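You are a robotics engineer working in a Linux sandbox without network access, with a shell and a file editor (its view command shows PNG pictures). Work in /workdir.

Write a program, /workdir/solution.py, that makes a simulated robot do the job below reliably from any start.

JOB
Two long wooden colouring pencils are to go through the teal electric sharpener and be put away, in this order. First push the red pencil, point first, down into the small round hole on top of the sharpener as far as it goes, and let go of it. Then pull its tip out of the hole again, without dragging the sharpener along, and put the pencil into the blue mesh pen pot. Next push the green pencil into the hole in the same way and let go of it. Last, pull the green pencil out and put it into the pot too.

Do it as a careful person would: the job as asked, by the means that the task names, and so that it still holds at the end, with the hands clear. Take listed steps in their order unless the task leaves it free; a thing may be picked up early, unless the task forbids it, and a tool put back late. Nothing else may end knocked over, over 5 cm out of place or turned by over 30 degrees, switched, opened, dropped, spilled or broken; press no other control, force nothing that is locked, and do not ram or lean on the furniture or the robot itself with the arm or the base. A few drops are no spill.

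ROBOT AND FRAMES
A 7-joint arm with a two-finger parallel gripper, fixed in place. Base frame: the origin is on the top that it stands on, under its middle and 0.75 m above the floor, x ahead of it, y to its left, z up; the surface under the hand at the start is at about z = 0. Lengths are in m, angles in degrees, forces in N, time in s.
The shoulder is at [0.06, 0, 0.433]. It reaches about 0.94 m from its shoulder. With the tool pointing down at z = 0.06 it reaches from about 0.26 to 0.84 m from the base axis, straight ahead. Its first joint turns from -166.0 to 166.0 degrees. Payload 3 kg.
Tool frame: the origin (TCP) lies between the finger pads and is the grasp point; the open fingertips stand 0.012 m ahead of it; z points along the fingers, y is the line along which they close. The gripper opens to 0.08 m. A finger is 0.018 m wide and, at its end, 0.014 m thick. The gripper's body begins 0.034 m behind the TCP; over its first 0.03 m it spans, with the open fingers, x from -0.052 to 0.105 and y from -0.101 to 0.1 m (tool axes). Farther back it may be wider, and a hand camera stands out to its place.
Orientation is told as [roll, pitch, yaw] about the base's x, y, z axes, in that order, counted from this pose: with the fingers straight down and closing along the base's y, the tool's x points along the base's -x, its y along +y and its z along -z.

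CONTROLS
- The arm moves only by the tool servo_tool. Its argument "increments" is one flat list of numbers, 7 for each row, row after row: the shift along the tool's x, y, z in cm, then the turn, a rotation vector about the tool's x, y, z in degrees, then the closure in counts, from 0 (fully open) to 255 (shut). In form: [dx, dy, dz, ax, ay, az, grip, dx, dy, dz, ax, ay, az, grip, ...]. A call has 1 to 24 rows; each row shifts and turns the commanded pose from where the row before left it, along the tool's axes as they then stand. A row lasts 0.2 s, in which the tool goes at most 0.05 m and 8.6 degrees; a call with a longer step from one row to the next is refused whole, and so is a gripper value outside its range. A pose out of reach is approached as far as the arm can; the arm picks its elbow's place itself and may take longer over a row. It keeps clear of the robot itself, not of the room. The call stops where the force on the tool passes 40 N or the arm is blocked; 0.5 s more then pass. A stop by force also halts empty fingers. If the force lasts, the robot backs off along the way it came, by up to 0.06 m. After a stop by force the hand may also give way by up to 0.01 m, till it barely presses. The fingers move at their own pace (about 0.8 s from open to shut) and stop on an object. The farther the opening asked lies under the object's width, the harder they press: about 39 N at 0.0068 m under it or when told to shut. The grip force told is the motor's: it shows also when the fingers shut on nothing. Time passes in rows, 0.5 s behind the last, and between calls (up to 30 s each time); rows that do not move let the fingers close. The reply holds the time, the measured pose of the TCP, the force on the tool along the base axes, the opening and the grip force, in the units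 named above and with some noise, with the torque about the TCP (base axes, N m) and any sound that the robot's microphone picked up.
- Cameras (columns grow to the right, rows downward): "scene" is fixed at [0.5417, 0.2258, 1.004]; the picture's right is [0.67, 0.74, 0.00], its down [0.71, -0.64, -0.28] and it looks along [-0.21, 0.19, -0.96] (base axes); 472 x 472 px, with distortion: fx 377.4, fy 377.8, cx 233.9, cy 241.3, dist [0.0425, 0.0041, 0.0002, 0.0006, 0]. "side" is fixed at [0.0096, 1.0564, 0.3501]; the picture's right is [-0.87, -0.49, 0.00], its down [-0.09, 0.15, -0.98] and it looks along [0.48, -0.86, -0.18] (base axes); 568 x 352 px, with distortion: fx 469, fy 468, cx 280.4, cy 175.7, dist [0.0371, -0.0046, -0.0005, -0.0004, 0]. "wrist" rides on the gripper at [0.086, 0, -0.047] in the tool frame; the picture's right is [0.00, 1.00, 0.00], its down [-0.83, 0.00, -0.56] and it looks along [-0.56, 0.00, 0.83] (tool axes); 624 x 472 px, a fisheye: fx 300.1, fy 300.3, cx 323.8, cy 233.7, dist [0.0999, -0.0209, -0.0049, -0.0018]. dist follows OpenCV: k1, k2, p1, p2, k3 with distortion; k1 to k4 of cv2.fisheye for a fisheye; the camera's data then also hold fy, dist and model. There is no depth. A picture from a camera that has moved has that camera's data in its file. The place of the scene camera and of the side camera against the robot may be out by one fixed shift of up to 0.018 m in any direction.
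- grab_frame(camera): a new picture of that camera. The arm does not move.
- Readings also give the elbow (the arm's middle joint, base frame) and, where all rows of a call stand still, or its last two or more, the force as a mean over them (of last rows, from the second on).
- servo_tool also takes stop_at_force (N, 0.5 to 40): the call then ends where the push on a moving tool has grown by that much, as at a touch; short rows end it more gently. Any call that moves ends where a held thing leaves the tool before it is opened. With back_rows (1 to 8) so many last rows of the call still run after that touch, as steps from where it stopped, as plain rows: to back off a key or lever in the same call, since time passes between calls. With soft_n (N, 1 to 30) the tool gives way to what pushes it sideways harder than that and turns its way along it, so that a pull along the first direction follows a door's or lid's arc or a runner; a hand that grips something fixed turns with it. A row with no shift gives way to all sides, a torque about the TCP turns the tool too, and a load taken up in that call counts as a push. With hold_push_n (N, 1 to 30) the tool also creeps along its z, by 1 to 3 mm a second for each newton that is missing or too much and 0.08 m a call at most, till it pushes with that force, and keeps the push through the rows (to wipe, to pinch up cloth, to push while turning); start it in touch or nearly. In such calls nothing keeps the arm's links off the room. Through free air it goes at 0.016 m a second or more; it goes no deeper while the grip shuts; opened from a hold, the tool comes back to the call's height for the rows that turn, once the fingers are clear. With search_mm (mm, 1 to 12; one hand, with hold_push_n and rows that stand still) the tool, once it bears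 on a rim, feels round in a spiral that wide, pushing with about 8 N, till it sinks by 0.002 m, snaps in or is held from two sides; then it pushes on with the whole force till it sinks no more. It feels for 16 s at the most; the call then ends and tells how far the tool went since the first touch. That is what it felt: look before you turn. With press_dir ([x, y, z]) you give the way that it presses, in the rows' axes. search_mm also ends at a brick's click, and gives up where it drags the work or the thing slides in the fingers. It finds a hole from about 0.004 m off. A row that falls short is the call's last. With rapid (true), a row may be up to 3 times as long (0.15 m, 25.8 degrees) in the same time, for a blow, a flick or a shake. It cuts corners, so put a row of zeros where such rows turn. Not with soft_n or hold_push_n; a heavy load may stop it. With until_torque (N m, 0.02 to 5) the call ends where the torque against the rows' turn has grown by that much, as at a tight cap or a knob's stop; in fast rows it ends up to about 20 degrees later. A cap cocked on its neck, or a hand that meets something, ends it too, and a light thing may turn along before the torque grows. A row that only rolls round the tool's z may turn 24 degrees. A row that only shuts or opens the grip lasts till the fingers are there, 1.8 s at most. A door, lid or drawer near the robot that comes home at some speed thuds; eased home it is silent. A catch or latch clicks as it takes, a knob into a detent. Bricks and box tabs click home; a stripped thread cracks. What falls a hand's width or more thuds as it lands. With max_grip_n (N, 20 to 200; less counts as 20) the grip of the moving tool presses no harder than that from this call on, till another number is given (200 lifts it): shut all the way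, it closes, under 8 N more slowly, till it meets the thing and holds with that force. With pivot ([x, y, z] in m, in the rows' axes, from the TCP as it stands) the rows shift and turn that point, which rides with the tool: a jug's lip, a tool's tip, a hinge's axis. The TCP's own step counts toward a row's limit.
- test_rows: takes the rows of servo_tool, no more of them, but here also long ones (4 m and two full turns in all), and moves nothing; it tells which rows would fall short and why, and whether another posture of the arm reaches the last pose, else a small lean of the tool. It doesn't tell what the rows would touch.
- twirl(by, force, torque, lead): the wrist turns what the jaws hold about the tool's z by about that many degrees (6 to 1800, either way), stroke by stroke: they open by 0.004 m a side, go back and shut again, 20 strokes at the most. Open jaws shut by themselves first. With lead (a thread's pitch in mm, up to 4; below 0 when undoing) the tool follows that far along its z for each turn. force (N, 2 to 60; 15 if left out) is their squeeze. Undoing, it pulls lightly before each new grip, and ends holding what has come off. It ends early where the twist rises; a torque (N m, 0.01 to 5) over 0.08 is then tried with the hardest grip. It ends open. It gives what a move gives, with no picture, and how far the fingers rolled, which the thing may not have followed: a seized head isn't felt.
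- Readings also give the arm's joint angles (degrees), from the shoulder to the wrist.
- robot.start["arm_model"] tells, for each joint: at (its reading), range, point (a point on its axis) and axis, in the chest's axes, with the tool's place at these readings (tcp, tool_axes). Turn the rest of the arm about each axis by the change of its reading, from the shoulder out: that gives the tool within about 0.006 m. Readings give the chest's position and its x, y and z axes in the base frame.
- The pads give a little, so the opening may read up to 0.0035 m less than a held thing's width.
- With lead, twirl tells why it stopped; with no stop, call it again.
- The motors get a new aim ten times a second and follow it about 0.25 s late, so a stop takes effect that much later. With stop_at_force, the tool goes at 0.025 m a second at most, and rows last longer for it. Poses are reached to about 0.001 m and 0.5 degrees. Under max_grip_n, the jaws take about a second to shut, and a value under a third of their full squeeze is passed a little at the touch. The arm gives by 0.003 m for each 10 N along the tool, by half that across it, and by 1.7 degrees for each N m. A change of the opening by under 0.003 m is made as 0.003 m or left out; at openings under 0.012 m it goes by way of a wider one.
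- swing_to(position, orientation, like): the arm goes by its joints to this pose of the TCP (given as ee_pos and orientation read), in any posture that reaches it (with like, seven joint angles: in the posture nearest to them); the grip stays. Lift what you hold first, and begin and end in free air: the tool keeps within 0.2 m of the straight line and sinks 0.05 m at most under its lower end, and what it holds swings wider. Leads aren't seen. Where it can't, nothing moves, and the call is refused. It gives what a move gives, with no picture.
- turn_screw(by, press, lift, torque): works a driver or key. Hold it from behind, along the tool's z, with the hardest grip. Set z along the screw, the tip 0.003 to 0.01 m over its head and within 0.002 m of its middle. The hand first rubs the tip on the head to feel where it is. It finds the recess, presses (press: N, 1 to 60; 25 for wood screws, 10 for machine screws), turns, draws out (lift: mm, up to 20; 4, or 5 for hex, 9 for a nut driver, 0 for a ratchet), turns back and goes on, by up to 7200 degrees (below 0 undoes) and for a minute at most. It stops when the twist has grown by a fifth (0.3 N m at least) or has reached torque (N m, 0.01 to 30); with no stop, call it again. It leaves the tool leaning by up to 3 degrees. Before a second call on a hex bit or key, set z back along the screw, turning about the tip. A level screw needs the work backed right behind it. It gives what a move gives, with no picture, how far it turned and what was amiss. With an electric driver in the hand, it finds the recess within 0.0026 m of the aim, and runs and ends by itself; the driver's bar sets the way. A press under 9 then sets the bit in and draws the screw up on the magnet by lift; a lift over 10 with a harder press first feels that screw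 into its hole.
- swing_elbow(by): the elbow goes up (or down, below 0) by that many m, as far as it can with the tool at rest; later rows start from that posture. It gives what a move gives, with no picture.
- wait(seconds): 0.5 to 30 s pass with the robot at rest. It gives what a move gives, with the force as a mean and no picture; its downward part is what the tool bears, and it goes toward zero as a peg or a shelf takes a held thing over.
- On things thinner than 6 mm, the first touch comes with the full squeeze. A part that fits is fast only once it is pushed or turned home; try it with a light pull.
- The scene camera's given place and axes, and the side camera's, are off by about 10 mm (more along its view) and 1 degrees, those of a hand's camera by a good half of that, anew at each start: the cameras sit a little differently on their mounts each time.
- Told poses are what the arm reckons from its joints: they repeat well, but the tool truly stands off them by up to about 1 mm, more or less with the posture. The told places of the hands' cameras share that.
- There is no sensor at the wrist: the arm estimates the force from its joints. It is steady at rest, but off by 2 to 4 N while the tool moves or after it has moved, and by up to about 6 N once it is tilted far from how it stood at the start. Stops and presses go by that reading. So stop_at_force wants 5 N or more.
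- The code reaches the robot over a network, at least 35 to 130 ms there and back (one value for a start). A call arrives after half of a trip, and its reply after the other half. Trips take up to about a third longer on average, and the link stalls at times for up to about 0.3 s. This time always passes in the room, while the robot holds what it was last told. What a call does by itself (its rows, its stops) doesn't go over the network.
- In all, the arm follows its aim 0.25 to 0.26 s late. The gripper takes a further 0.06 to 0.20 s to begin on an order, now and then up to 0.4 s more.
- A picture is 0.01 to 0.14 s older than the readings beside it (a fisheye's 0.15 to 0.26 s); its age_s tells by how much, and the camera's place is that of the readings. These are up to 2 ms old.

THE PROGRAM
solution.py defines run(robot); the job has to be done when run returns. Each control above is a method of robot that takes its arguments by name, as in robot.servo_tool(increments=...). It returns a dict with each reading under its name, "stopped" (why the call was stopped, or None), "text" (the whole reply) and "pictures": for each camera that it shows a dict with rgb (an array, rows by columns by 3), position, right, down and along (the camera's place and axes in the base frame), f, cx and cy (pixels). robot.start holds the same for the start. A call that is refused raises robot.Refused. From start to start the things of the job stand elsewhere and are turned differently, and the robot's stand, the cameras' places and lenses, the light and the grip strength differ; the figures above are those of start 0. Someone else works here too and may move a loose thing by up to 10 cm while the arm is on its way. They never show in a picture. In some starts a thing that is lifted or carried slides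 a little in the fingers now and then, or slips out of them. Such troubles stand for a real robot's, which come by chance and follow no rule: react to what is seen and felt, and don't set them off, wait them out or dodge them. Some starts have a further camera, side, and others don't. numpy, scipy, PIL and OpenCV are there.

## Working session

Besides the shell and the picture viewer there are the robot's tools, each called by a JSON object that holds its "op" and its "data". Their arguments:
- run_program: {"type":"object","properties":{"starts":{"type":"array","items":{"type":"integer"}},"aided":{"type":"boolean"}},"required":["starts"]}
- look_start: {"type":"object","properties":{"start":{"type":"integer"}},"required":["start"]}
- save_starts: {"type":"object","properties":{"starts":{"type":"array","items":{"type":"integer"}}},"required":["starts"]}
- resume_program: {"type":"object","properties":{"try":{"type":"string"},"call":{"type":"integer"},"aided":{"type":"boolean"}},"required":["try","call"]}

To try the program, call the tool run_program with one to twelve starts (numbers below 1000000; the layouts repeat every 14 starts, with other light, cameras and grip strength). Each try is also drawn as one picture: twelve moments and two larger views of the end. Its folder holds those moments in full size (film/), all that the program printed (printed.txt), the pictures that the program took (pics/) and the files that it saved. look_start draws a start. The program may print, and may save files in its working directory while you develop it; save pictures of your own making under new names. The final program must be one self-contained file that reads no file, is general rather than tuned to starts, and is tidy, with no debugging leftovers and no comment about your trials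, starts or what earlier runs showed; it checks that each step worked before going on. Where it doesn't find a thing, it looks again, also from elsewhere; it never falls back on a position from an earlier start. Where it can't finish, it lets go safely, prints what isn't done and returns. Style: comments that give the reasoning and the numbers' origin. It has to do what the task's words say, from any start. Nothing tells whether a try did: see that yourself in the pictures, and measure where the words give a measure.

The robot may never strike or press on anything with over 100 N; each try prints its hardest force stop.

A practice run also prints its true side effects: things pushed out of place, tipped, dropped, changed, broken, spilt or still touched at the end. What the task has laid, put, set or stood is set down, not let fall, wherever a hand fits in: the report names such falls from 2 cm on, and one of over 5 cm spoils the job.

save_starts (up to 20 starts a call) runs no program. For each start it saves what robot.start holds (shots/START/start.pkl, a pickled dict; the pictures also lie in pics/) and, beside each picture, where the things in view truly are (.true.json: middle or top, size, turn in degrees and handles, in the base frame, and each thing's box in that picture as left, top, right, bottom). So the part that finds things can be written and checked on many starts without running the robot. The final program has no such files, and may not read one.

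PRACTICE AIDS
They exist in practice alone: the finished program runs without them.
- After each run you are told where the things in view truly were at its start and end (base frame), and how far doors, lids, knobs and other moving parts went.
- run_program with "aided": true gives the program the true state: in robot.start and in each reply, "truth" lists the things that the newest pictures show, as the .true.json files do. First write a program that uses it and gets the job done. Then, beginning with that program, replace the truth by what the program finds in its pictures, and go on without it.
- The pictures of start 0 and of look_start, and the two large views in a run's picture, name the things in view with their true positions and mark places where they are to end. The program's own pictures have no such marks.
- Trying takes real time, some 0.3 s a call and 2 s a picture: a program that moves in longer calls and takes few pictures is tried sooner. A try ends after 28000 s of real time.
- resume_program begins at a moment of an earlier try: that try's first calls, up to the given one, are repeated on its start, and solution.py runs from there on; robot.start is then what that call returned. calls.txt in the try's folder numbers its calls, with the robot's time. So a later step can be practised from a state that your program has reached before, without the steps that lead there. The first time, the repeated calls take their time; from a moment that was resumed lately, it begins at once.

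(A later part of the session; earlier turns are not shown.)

```bash
cd /workdir && wc -l src/*.py && cat src/a_head.py src/b_view.py
```

```text
  107 src/a_head.py
  113 src/b_view.py
  126 src/c_find.py
  101 src/d_held.py
  148 src/e_arm.py
   57 src/f_world.py
  394 src/g_job.py
 1046 total
"""Put the red and then the green pencil through the sharpener and into the pen pot.

A pencil is taken from the desk with the fingers pointing down and the hand camera
over its back end.  Turning the hand by a right angle then stands it on its point,
with the camera looking down along it at the hole.  Everything is measured with the
hand camera, whose mount is calibrated on the way.  Lengths are in m, angles in degrees.
"""
import time
from collections import namedtuple

import cv2
import numpy as np
from scipy.optimize import least_squares
from scipy.spatial import cKDTree
from scipy.spatial.transform import Rotation

# Sizes of the things, measured in pictures and by touch.
PENCIL_R = 0.0037        # hexagon: 7 mm over the flats, 8 mm over the corners
LENGTH = 0.173           # the two pencils are within 2 mm of this
CONE = 0.018             # the unpainted, sharpened end
PAINTED = LENGTH - CONE
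MOUTH_Z = 0.118          # top of the sharpener's dome
FUNNEL_R = 0.0105        # metal funnel that leads into the 10 mm bore
BORE_DEPTH = 0.037
POT_R = 0.04
POT_H = 0.098
POT_FLOOR = 0.004

# The hand is tipped by this much against the pencil.  So the camera sees past the
# fingers to the pencil's point, and the wrist stays high when the pencil is upright.
SLANT = 12
TRAVEL_Z = 0.35          # a hanging pencil then clears one that stands in the pot
SURVEY_Z = 0.45          # above the desk lamp, and the whole desk is in view

# Least contrast at which a thing counts as seen: about half of what it gives in poor light.
SEEN = dict(mouth=0.06, pot=0.15, lying=0.06, upright=0.13)

UP = np.array([0.0, 0.0, 1.0])

# A pencil: where its point is, and the unit vector from there to its back end.
Pencil = namedtuple('Pencil', 'tip axis')


class Setback(Exception):
    """A step did not work out; the job goes on from a fresh look."""


# ---------------------------------------------------------------- geometry

def unit(v):
    return v / np.linalg.norm(v, axis=-1, keepdims=True)


def turn(rotvec):
    return Rotation.from_rotvec(rotvec).as_matrix()


def rotvec_of(R):
    return Rotation.from_matrix(R).as_rotvec()


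def level(azimuth):
    """Horizontal unit vector(s) of that azimuth."""
    a = np.radians(azimuth)
    return np.stack([np.cos(a), np.sin(a), 0 * a], -1)


def azimuth_of(v):
    return np.degrees(np.arctan2(v[1], v[0]))


def at_height(p, z):
    return np.array([p[0], p[1], z])


def apart(a, b):
    """Horizontal distance."""
    return np.linalg.norm((a - b)[..., :2], axis=-1)


def attitude(heading, lean):
    """Tool axes: fingers down and x towards `heading`, then the fingers raised by `lean` that way."""
    x = level(heading)
    return np.column_stack([x, np.cross(-UP, x), -UP]) @ turn([0, np.radians(lean), 0])


def turn_onto(a, b):
    """The least rotation that takes unit vector a to b."""
    normal = np.cross(a, b)
    return turn(normal * np.arctan2(np.linalg.norm(normal), a @ b) / (np.linalg.norm(normal) + 1e-12))


def angle_between(a, b):
    return np.degrees(np.arccos(np.clip(a @ b, -1, 1)))


def lattice(*axes):
    """All combinations of the given values, one for each row."""
    return np.stack(np.meshgrid(*axes, indexing='ij'), -1).reshape(-1, len(axes))


def square(centre, half, step, z, azimuth=0.0):
    """Level grid of points; its rows advance along `azimuth`."""
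    s = np.arange(-round(half / step), round(half / step) + 1) * step
    return at_height(centre, z) + s[:, None, None] * level(azimuth) + s[None, :, None] * level(azimuth + 90)


# ---------------------------------------------------------------- cameras

class View:
    """A picture with its camera's model; `mount` corrects the told place (shift, rotation vector)."""

    def __init__(self, picture, mount=None):
        self.rgb = picture['rgb']
        self.told_place = np.array(picture['position'])
        axes = np.column_stack([picture['right'], picture['down'], picture['along']])
        self.told_axes = Rotation.from_matrix(axes).as_matrix()
        self.focal = np.array([picture['f'], picture['fy']])
        self.middle = np.array([picture['cx'], picture['cy']])
        self.fisheye = picture['model'] == 'fisheye'
        self.radial = picture['dist'][:4 if self.fisheye else 2]
        self.mount = np.zeros(6) if mount is None else mount
        # Colours are taken relative to the brightness, so that shade hardly matters;
        # the added 25 keeps the grain of dark pixels from counting as colour.
        r, g, b = cv2.split(cv2.GaussianBlur(self.rgb.astype(np.float32), (0, 0), 0.7))
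        bright = np.maximum(np.maximum(r, g), b) + 25
        self.tints = {name: np.maximum(excess / bright, 0) for name, excess in dict(
            red=r - np.maximum(g, b),
            green=g - np.maximum(r, b),
            blue=b - np.maximum(r, g),
            teal=np.minimum(g, b) - r - np.maximum(b - g, 0),
            yellow=np.minimum(r, g) - b,
            warm=np.maximum(r, g) - b).items()}
        # Bare desk is yellow and as bright as its surroundings, which the thin black cord is not.
        self.tints['desk'] = self.tints['yellow'] * bright / cv2.dilate(bright, np.ones((7, 7)))

    def pose(self, mount=None):
        mount = self.mount if mount is None else mount
        return self.told_place + self.told_axes @ mount[:3], self.told_axes @ turn(mount[3:])

    def _stretch(self, t):
        return 1 + sum(k * t ** (2 * i + 2) for i, k in enumerate(self.radial))

    def pixels(self, points):
        place, axes = self.pose()
        q = (points - place) @ axes
        off_axis = np.hypot(q[..., 0], q[..., 1]) + 1e-9
        angle = np.arctan2(off_axis, q[..., 2])
        t = np.minimum(angle, 1.3)      # 1.3 rad lies beyond the edge of every picture
        t = t if self.fisheye else np.tan(t)
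        return q[..., :2] * (t * self._stretch(t) / off_axis)[..., None] * self.focal + self.middle

    def rays(self, pixels):
        """Directions in the fisheye camera's own axes."""
        m = (pixels - self.middle) / self.focal
        angle = radius = np.linalg.norm(m, axis=-1) + 1e-9
        for _ in range(12):
            angle = radius / self._stretch(angle)
        return np.column_stack([m * (np.sin(angle) / radius)[:, None], np.cos(angle)])

    def sample(self, tint, points):
        """How strongly the picture shows that tint at these points (0 outside it)."""
        uv = self.pixels(points).astype(np.float32)
        flat = np.resize(uv, (uv.size // 2048 + 1, 1024, 2))    # remap wants a picture-shaped map
        values = cv2.remap(self.tints[tint], flat, None, cv2.INTER_LINEAR)
        return values.ravel()[:uv.size // 2].reshape(uv.shape[:-1])


class Mount:
    """The hand camera's error on its mount, found from features seen from several tool poses.

    With the right mount the two rays to a feature meet.  The error is some 6 mm and
    0.6 degrees as told; the fit leaves about 1 mm and 0.05 degrees.
    """
    SPREAD = np.array([0.008] * 3 + [0.01] * 3)

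    def __init__(self):
        self.error = np.zeros(6)        # shared by all views of the hand camera
        self.views, self.features, self.pairs = [], [], []

    def learn(self, views):
        sift, matcher = cv2.SIFT_create(contrastThreshold=0.015), cv2.BFMatcher()
        for view in views:
            keys, marks = sift.detectAndCompute(cv2.cvtColor(view.rgb, cv2.COLOR_RGB2GRAY), None)
            if len(keys) < 10:
                continue
            rays = view.rays(np.array([k.pt for k in keys]) - 0.25)    # SIFT's pixel offset
            for j, (old_rays, old_marks) in enumerate(self.features):
                if np.linalg.norm(view.told_place - self.views[j].told_place) < 0.04:
                    continue
                for a, b in matcher.knnMatch(marks, old_marks, k=2):
                    new, old = rays[a.queryIdx], old_rays[a.trainIdx]
                    # What keeps its place in the picture is the hand itself.
                    if a.distance < 0.75 * b.distance and np.linalg.norm(new - old) > 0.02:
                        self.pairs.append((len(self.views), j, *new, *old))
            self.views.append(view)
            self.features.append((rays, marks))
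        if len(self.pairs) >= 50:
            self._fit(np.array(self.pairs))

    def _fit(self, pairs):
        i, j = pairs[:, :2].T.astype(int)

        def misses(error):
            """By how many pixels (300 to the radian) the two rays pass each other."""
            places, axes = map(np.array, zip(*[v.pose(error) for v in self.views]))
            a = np.einsum('nij,nj->ni', axes[i], pairs[:, 2:5])
            b = np.einsum('nij,nj->ni', axes[j], pairs[:, 5:8])
            base = unit(places[i] - places[j])
            lever = np.sqrt(np.sum(np.cross(a, base) ** 2 + np.cross(b, base) ** 2, 1))
            return 300 * np.sum(np.cross(a, b) * base, 1) / lever

        error = self.error.copy()
        for gate, noise in ((15, 3), (4, 1), (1.5, 0.4)):       # false matches drop out step by step
            good = np.abs(misses(error)) < gate
            error = least_squares(lambda e: np.r_[misses(e)[good], 0.4 * e / self.SPREAD], error,
                                  loss='cauchy', f_scale=noise, x_scale=self.SPREAD).x
        self.error[:] = error
```

```bash
cd /workdir && cat src/c_find.py src/d_held.py
```

```text
# ---------------------------------------------------------------- finding things

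def ring_mean(values, step, inner, outer):
    """For each place of a map, the mean between these two radii round it."""
    n = int(outer / step) + 1
    r = np.hypot(*np.mgrid[-n:n + 1, -n:n + 1]) * step
    kernel = np.clip((outer - r) / step + 0.5, 0, 1) - np.clip((inner - r) / step + 0.5, 0, 1) * (inner > 0)
    return cv2.filter2D(values, -1, kernel / kernel.sum(), borderType=cv2.BORDER_CONSTANT)


def all_round(values, step, radius, hidden):
    """For each place of a map, the least of eight values round it, of which `hidden` may be covered."""
    smooth = cv2.blur(values, (3, 3))
    shifts = np.rint(radius / step * level(np.arange(0, 360, 45))[:, :2]).astype(int)
    return np.sort([np.roll(smooth, shift, (0, 1)) for shift in shifts], 0)[hidden]


def peak(scores):
    return np.unravel_index(np.argmax(scores), scores.shape)


def find_mouth(views, centre, half, hidden=1):
    """Middle of the funnel's rim, a colourless disc in the teal dome; None if it is not seen."""
    R, step = FUNNEL_R, 0.0015
    points = square(centre, half + 0.02, step, MOUTH_Z)
    scores = np.array([all_round(teal, step, R + 0.004, hidden) - 1.5 * ring_mean(teal, step, 0, R - 0.003)
                       for teal in (view.sample('teal', points) for view in views)]).clip(0)
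    best = peak(scores.sum(0))
    seen_in = [view for view, score in zip(views, scores) if score[best] > SEEN['mouth']]
    if not seen_in:
        return None
    step = 0.00025
    points = square(points[best], 0.018, step, MOUTH_Z)
    teal = sum(view.sample('teal', points) for view in seen_in)
    return points[peak(ring_mean(teal, step, R, R + 0.003) - ring_mean(teal, step, R - 0.003, R))]


def find_pot(views, centre, half):
    """Middle of the pot's foot: a blue disc on the desk with a blue ring above it; or None."""
    R, step = POT_R, 0.002
    points = square(centre, half + 0.06, step, 0)
    total = 0
    for view in views:
        foot, rim = (view.sample('blue', points + z * UP) for z in (0.007, POT_H))
        outside = ring_mean(foot, step, R + 0.003, R + 0.018)
        # Blue all round sets it apart from the blue felt pens, which make a narrow band.
        seen = all_round(foot, step, R - 0.011, 1) - outside > SEEN['pot']
        total = total + seen * (ring_mean(foot, step, 0, R - 0.003) - outside + ring_mean(rim, step, R - 0.003, R + 0.001)
                                - ring_mean(rim, step, R + 0.002, R + 0.007))
    return points[peak(total)] if total.max() > 0 else None


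def best_run(profile):
    """First and last index of the stretch with the greatest sum."""
    total = np.r_[0, np.cumsum(profile)]
    last = np.argmax(total - np.minimum.accumulate(total))
    return np.argmin(total[:last + 1]), last - 1


def spot_lying(view, colour, centre, half):
    """Middle, azimuth and score of the best long, thin line of that colour with desk beside it."""
    step = 0.002
    points = square(centre, 1.42 * half + 0.08, step, PENCIL_R)
    paint, desk = view.sample(colour, points), view.sample('yellow', points)
    n = len(points) // 2
    best = (None, None, 0)
    for azimuth in np.arange(0, 180, 2.5):
        back = cv2.getRotationMatrix2D((n, n), azimuth, 1)
        p, d = (cv2.warpAffine(x, back, x.shape, flags=cv2.INTER_LINEAR | cv2.WARP_INVERSE_MAP)
                for x in (paint, desk))
        # 6 mm off its axis a pencil has ended but a felt pen has not; and the
        # felt pens lie in a row, without bare desk on both sides.
        ridge = np.maximum(p - np.maximum(np.roll(p, 3, 1), np.roll(p, -3, 1)), 0)
        alone = np.clip(np.minimum(np.roll(d, 5, 1), np.roll(d, -5, 1)) / 0.5, 0.3, 1)
        _, score, _, (col, row) = cv2.minMaxLoc(cv2.blur(ridge * alone, (1, int(PAINTED / step))))
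        if score > best[2]:
            col, row = np.clip(np.rint(back @ [col, row, 1]).astype(int), 0, 2 * n)
            best = (points[row, col], azimuth, score)
    return best


def measure_lying(view, colour, middle, azimuth):
    """The pencil whose paint runs about through `middle`; None if no such pencil is there."""
    along, across = np.arange(-0.14, 0.14, 0.0005), np.arange(-0.012, 0.0121, 0.0005)
    flank = np.abs(np.abs(across) - 0.008) < 0.0012
    for _ in range(3):
        axis, side = level(azimuth), level(azimuth + 90)
        points = middle + along[:, None, None] * axis + across[:, None] * side
        paint = view.sample(colour, points)
        paint -= np.median(paint[:, flank])
        profile = cv2.blur(paint, (5, 1))[:, np.abs(across) < 0.007].max(1)
        strength = np.percentile(profile, 70)
        first, last = best_run(profile - 0.45 * strength)
        if strength < SEEN['lying'] or last - first < 100:
            return None
        rows = np.arange(first + 10, last - 10)
        weight = np.maximum(paint[rows] - 0.4 * strength, 0) + 1e-9
        offsets = weight @ across / weight.sum(1)
        slope, shift = least_squares(lambda x: np.polyval(x, along[rows]) - offsets, [0, 0],
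                                     loss='soft_l1', f_scale=0.0005).x
        halfway = (along[first] + along[last]) / 2
        middle = middle + halfway * axis + (shift + slope * halfway) * side
        azimuth = azimuth + np.degrees(slope)
    width = 0.0005 * np.median((paint[rows] > 0.5 * strength).sum(1))
    if abs(along[last] - along[first] - PAINTED) > 0.025 or width > 0.01:
        return None

    # Past one end of the paint, bare wood shows against the desk: that is the point.
    yellow = view.sample('yellow', points)
    wood = np.abs(yellow[:, np.abs(across) < 0.0012].mean(1) - np.median(yellow[:, flank], 1))
    before, beyond = (wood.take(end + way * np.arange(8, 26), mode='clip').mean()
                      for end, way in ((first, -1), (last, 1)))
    axis = level(azimuth) * (1 if before > beyond else -1)
    return Pencil(middle - (CONE + PAINTED / 2) * axis, axis)


def find_lying(views, colour, centre, half):
    """The pencil of that colour on the desk, from the view that shows it best; or None."""
    spots = [(*spot_lying(view, colour, centre, half), view) for view in views]
    for middle, azimuth, score, view in sorted(spots, key=lambda spot: -spot[2]):
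        pencil = measure_lying(view, colour, middle, azimuth) if score > SEEN['lying'] else None
        if pencil:
            return pencil
    return None


def measure_held(view, colour, tcp, axes, believed):
    """The pencil between the pads, in the tool frame; None if it is not seen there.

    The pads keep it in the tool's x-z plane, and the camera looks along that plane.
    The bearings of the two painted ends tell how it has turned and slid.
    """
    eye = (view.pose()[0] - tcp) @ axes
    bearings = np.radians(np.arange(14, 95, 0.1))       # from the tool's -x towards its z
    rays = np.column_stack([-np.cos(bearings), 0 * bearings, np.sin(bearings)])
    away = np.array([-believed.axis[2], 0, believed.axis[0]])
    reach = np.clip((believed.tip - eye) @ away / np.maximum(rays @ away, 1e-3), 0.03, 0.24)
    line = eye * [1, 0, 1] + reach[:, None] * rays
    across = np.arange(-0.0124, 0.0125, 0.0004)
    points = tcp + (line[:, None] + across[:, None] * [0, 1, 0]) @ axes.T

    def ridge(values):
        """By how much a 6 mm band exceeds both its neighbours, for each place across."""
        core, flank = cv2.blur(values, (15, 1)), cv2.blur(values, (5, 1))
        return core[:, 18:-18] - np.maximum(flank[:, 3:-33], flank[:, 33:-3])

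    own, warm = ridge(view.sample(colour, points)), view.sample('warm', points)
    near = np.flatnonzero(line[:, 0] > 0.006)
    strength = np.median(own[near[:30]].max(1))
    near = near[:1 + np.argmax(np.cumsum(own[near].max(1) - 0.5 * strength))]
    # Seen at a grazing angle the far part mirrors the desk, so any contrast counts there.
    mixed = np.maximum(own, np.maximum(ridge(warm), ridge(-warm)))
    far = np.flatnonzero(line[:, 0] < -0.015)[::-1]
    far = far[:1 + np.argmax(np.cumsum(np.minimum(mixed[far].max(1), 0.2) - 0.09))]
    if strength < 0.12 or len(near) < 20 or len(far) < 20:
        return None

    def sideways(scores):
        weight = np.maximum(scores.mean(0) - 0.5 * scores.mean(0).max(), 1e-9)
        return weight @ across[18:-18] / weight.sum()

    def shape(x):
        """From its slope in the plane, the point's distance from the pads and its depth in them."""
        axis = np.array([np.cos(x[0]), 0, -np.sin(x[0])])
        return Pencil(np.array([0, 0, x[2]]) - x[1] * axis, axis)

    def misfit(x):
        tip, axis = shape(x)
        rim = 0.0033 * np.array([-axis[2], 0, axis[0]])     # the outline is one edge of each end
        ends = np.array([tip + LENGTH * axis + rim, tip + CONE * axis - rim]) - eye
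        errors = np.arctan2(ends[:, 2], -ends[:, 0]) - bearings[[near[-1], far[-1]]]
        return np.r_[errors / np.radians([0.5, 0.2]), (x - start) / [0.1, 0.008, 0.0015]]

    out = -believed.tip[0] / believed.axis[0]
    start = np.array([-np.arcsin(believed.axis[2]), out, believed.tip[2] + out * believed.axis[2]])
    tip, axis = shape(least_squares(misfit, start, x_scale=[0.1, 0.01, 0.01]).x)
    # Sideways offsets at the pads and at the far end take up what the calibration has left.
    at_pads, at_end = sideways(own[near[:40]]), sideways(mixed[far[-20:-3]])
    skew = (at_pads - at_end) / (line[near[20], 0] - line[far[-10], 0])
    tip[1], axis[1] = at_end - skew * (line[far[-10], 0] - tip[0]), skew
    return Pencil(tip, unit(axis))


def line_scores(views, colour, tips, axes, stations):
    """How much more of the colour lies on each of many lines than 5.5 mm beside it: (lines, stations)."""
    points = tips[:, None] + stations[:, None] * axes[:, None]
    total = 0
    for view in views:
        side = unit(np.cross(axes[:, None], points - view.pose()[0]))
        left, a, b, right = (view.sample(colour, points + t * side) for t in (-0.0055, -0.002, 0.002, 0.0055))
        total = total + (a + b - left - right) / 2
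    return total / len(views)


def best_line(views, colour, tips, axes, stations):
    """The mean of the lines that fit about equally well, and their score."""
    scores = line_scores(views, colour, tips, axes, stations).mean(1)
    weight = np.maximum(scores - 0.9 * scores.max(), 1e-12)
    return Pencil(weight @ tips / weight.sum(), unit(weight @ axes)), scores.max()


def find_standing(views, colour, mouth):
    """The pencil that stands in the sharpener, or None."""
    # The bore is wider than a pencil, which so leans up to some 9 degrees about the bore's top.
    throat = mouth - 0.012 * UP
    leans = np.arange(-0.22, 0.221, 0.008)
    axes = unit(lattice(leans, leans, [1.0]))
    (_, axis), score = best_line(views, colour, throat + 0 * axes, axes, np.arange(0.04, 0.14, 0.007))
    stations = np.arange(0.04, 0.21, 0.001)
    profile = line_scores(views, colour, throat[None], axis[None], stations)[0]
    top = stations[np.argmax(np.cumsum(profile - 0.5 * score))]
    return Pencil(throat + (top - LENGTH) * axis, axis) if score > SEEN['upright'] else None


def find_potted(views, colour, pot):
    """The pencil that stands in the pot, or None."""
    def disc(step, z):
        points = square(pot, POT_R, step, z).reshape(-1, 3)
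        return points[apart(points, pot) < POT_R - 0.001]

    feet, rests = disc(0.009, POT_FLOOR), disc(0.004, POT_H)
    tips = np.repeat(feet, len(rests), 0)
    axes = unit(np.tile(rests, (len(feet), 1)) - tips)
    pencil, score = best_line(views, colour, tips, axes, np.arange(0.03, 0.17, 0.012))
    return pencil if score > SEEN['upright'] else None
```

```bash
cd /workdir && cat src/e_arm.py src/f_world.py
```

```text
# ---------------------------------------------------------------- the arm

class Kinematics:
    """The arm's joints, as robot.start describes them."""

    def __init__(self, start):
        model = start['arm_model']
        chest, axes = np.array(start['chest position']), np.array(start['chest axes']).T
        self.readings, self.limits = np.array(model['at']), np.array(model['range'])
        self.points, self.axes = np.array(model['point']) @ axes.T + chest, unit(np.array(model['axis']) @ axes.T)
        self.tcp, self.tool = axes @ model['tcp'] + chest, axes @ np.array(model['tool_axes']).T

    def forward(self, joints):
        """The tool's place and axes, and the Jacobian."""
        R, shift, points, axes = np.eye(3), np.zeros(3), [], []
        for point, axis, step in zip(self.points, self.axes,
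                                     turn(self.axes * np.radians(joints - self.readings)[:, None])):
            points.append(R @ point + shift)
            axes.append(R @ axis)
            shift, R = shift + R @ (point - step @ point), R @ step
        tcp = R @ self.tcp + shift
        return tcp, R @ self.tool, np.vstack([np.cross(axes, tcp - points).T, np.transpose(axes)])

    def posture(self, tcp, axes):
        """Joint angles with the elbow up that reach the pose with room to spare; or None."""
        bearing = azimuth_of(tcp - self.points[1])
        # The hand's heading, counted from the way that the arm points.
        heading = (azimuth_of(np.cross(UP, axes[:, 1])) - bearing + 180) % 360 - 180
        if axes[2, 2] < -0.7:       # fingers down: the last joint alone sets the heading
            joints = np.array([bearing, 35, 0, 115, 0, 30, (45 - heading) % 360 - 225])
        else:                       # fingers level: the wrist is bent to one side
            side = np.sign(heading)
            joints = np.array([bearing - 20 * side, 30, 0, 120, 90 * side, 77, 25 * side])
        low, high = self.limits[:, 0] + [5, 5, 5, 20, 5, 5, 5], self.limits[:, 1] - 5
        weights = np.array([1, 1, 1, 0.3, 0.3, 0.3])     # a radian counts as 0.3 m
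        for _ in range(60):
            joints = np.clip(joints, low, high)
            place, tool, jacobian = self.forward(joints)
            error = weights * np.r_[tcp - place, rotvec_of(axes @ tool.T)]
            if np.linalg.norm(error) < 5e-4:
                return joints
            J = weights[:, None] * jacobian
            step = np.degrees(J.T @ np.linalg.solve(J @ J.T + 1e-4 * np.eye(6), error))
            joints = joints + step * min(1, 15 / np.abs(step).max())
        return None


class Arm:
    """The robot's controls in terms of poses; each move is checked."""
    TOLD_ZERO = np.diag([-1.0, 1.0, -1.0])      # tool axes at orientation [0, 0, 0]

    def __init__(self, robot):
        self.robot, self.kinematics, self.mount = robot, Kinematics(robot.start), Mount()
        self.closure = 0
        self.held = None        # the pencil in the fingers, in the tool frame
        self._read(robot.start)

    def _read(self, reply):
        self.tcp = np.array(reply['ee_pos'])
        self.axes = Rotation.from_euler('xyz', reply['orientation'], degrees=True).as_matrix() @ self.TOLD_ZERO
        self.width, self.push = reply['width'], reply['wrist_force'][2]
        if self.held and self.width < 0.003:
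            self.held = None
            raise Setback('the pencil slipped out of the fingers')
        return reply['stopped']

    def move(self, tcp, axes=None, step=0.03, guard=None):
        """Go straight, `step` m a row.  With `guard` (N), tell whether a touch ended the move."""
        shift = tcp - self.tcp
        spin = np.zeros(3) if axes is None else rotvec_of(self.axes.T @ axes)
        n = int(max(np.linalg.norm(shift) / step, np.degrees(np.linalg.norm(spin)) / 6)) + 1
        rows = [[*(100 * shift / n @ self.axes @ turn(spin * k / n)), *np.degrees(spin / n), self.closure]
                for k in range(n)]
        options = dict(stop_at_force=guard) if guard else {}
        for k in range(0, n, 24):
            stopped = self._read(self.robot.servo_tool(increments=np.ravel(rows[k:k + 24]).tolist(), **options))
            if stopped and guard and 'force' in stopped:
                return True
            if stopped:
                raise Setback('the arm was stopped: ' + stopped)
        if not guard and np.linalg.norm(tcp - self.tcp) > 0.012:
            raise Setback('the arm fell short of its aim')
        return False

    def swing(self, tcp, axes):
        joints = self.kinematics.posture(tcp, axes)
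        if joints is None:
            raise Setback('a pose is out of reach')
        orientation = Rotation.from_matrix(axes @ self.TOLD_ZERO).as_euler('xyz', degrees=True)
        try:
            reply = self.robot.swing_to(position=tcp.tolist(), orientation=orientation.tolist(), like=joints.tolist())
        except self.robot.Refused as refusal:
            raise Setback(f'the arm cannot swing there: {refusal}') from None
        if self._read(reply):
            raise Setback('the arm was stopped: ' + reply['stopped'])

    @staticmethod
    def above(tcp, axes):
        """Where swings begin and end: at travelling height and, for level fingers, drawn back."""
        return at_height(tcp - 0.08 * axes[:, 2], max(tcp[2], TRAVEL_Z))

    def rise(self):
        if self.tcp[2] < TRAVEL_Z - 0.01:
            self.move(at_height(self.tcp, TRAVEL_Z))
            if self.axes[2, 2] > -0.7:
                self.move(self.above(self.tcp, self.axes))

    def travel(self, tcp, axes):
        """Up, over and down to a pose."""
        self.rise()
        self.swing(self.above(tcp, axes), axes)
        self.move(at_height(tcp, self.tcp[2]), axes)
        self.move(tcp, axes)

    def set_jaws(self, opening):
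        self.closure = round(255 * (1 - opening / 0.08))
        if opening > 0:
            self.held = None
        self._read(self.robot.servo_tool(increments=[0, 0, 0, 0, 0, 0, self.closure] * 3))

    def grip(self, pencil):
        """Shut the fingers on a pencil that lies between them."""
        self.set_jaws(0)
        if not 0.0045 < self.width < 0.0095:        # a pencil reads 6 to 8 mm
            width = self.width
            self.set_jaws(0.03)
            raise Setback(f'the fingers shut at {1000 * width:.1f} mm, not on one pencil')
        tip, axis = (pencil.tip - self.tcp) @ self.axes, pencil.axis @ self.axes
        self.held = Pencil(tip * [1, 0, 1], unit(axis * [1, 0, 1]))

    def look(self):
        # The picture is up to 0.26 s old, so the arm has to have been still for that long.
        self._read(self.robot.wait(seconds=0.5))
        return View(self.robot.grab_frame(camera='wrist')['pictures']['wrist'], self.mount.error)


def hand_points(tcp, axes, opening):
    """Points that fill the hand and wrist in that pose."""
    tips, roots = opening / 2 + 0.016, opening / 2 + 0.035
    boxes = [((-0.032, 0.032), (-0.101, 0.101), (-0.11, -0.034)),      # the gripper's body
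             ((-0.052, 0.105), (-0.025, 0.025), (-0.09, -0.03)),       # camera and connector
             ((-0.05, 0.05), (-0.05, 0.05), (-0.2, -0.11)),            # wrist
             ((-0.01, 0.01), (-roots, roots), (-0.034, -0.012)),       # fingers
             ((-0.01, 0.01), (-tips, tips), (-0.012, 0.012))]
    points = [lattice(*[np.linspace(a, b, int((b - a) / 0.014) + 2) for a, b in box]) for box in boxes]
    return tcp + np.vstack(points) @ axes.T


# ---------------------------------------------------------------- the desk

class Desk:
    """What a round of pictures from above tells of the desk."""
    HALF = 0.45         # the pictures cover this much round their centre

    def __init__(self, views, overview, centre):
        self.views, self.overview, self.centre = views, overview, centre
        self.mouth = find_mouth(views, centre, self.HALF)
        self.pot = find_pot(views, centre, self.HALF)
        if self.mouth is None or self.pot is None:
            raise Setback('the sharpener is not seen' if self.mouth is None else 'the pot is not seen')
        # The sharpener's outline, 6 cm up: teal, and no view sees the desk through it.
        points = square(self.mouth, 0.1, 0.004, 0.06).reshape(-1, 3)
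        solid = self.shown('teal', points, 0.15) & ~self.shown('warm', points, 0.4) & (apart(points, self.mouth) < 0.1)
        self.outline = cKDTree(np.vstack([points[solid], self.mouth])[:, :2] - self.mouth[:2])
        potted = {colour: find_potted(views, colour, self.pot) for colour in ('red', 'green')}
        self.potted = {colour: pencil for colour, pencil in potted.items() if pencil}

    def shown(self, tint, points, least):
        return np.max([view.sample(tint, points) for view in self.views], 0) > least

    def clearance(self, points):
        """Least distance from these points to the sharpener, the pot's wall and the pencils in it."""
        z = points[:, 2]
        gaps = [np.hypot(self.outline.query(points[:, :2] - self.mouth[:2])[0], np.maximum(z - MOUTH_Z, 0)),
                np.hypot(apart(points, self.pot) - POT_R, np.maximum(z - POT_H, 0))]
        for tip, axis in self.potted.values():
            nearest = tip + np.clip((points - tip) @ axis, 0, LENGTH)[:, None] * axis
            gaps.append(np.linalg.norm(points - nearest, axis=1) - PENCIL_R)
        return np.min(gaps)

    def doubt(self, points):
        """Share of the points that are not known to be in free air.

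        A point is free if a camera sees the desk, or coloured things on it, through that
        point.  The lamp, the wall and the robot's stand are all grey, white or black.
        """
        free = self.shown('warm', points, 0.4)
        free |= (points[:, 2] > 0.15) & (self.overview.sample('warm', points) > 0.4)    # too coarse lower down
        return 1 - free.mean()

    def bare_spot(self, near):
        """Middle of a patch of bare desk with room for a pencil and for the hand anywhere along it."""
        step = 0.004
        points = square(self.centre, self.HALF, step, 0)
        bare = self.shown('desk', points, 0.4) | (apart(points, near) < 0.01)
        free = self.shown('warm', points + 0.06 * UP, 0.4) & (apart(points, self.pot) > POT_R + 0.03)
        free = cv2.morphologyEx(free.astype(np.uint8), cv2.MORPH_CLOSE, np.ones((3, 3)))
        to_clutter, to_tall = (step * cv2.distanceTransform(mask.astype(np.uint8), cv2.DIST_L2, 5)
                               for mask in (bare, free))
        room = np.minimum(to_clutter - LENGTH / 2, to_tall - 0.135)     # 0.135: the gripper's corners
        merit = np.minimum(room, 0.035) - 0.04 * apart(points, near)
        radius = np.linalg.norm(points, axis=-1)
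        return points[peak(np.where((radius > 0.4) & (radius < 0.72), merit, -1))]
```

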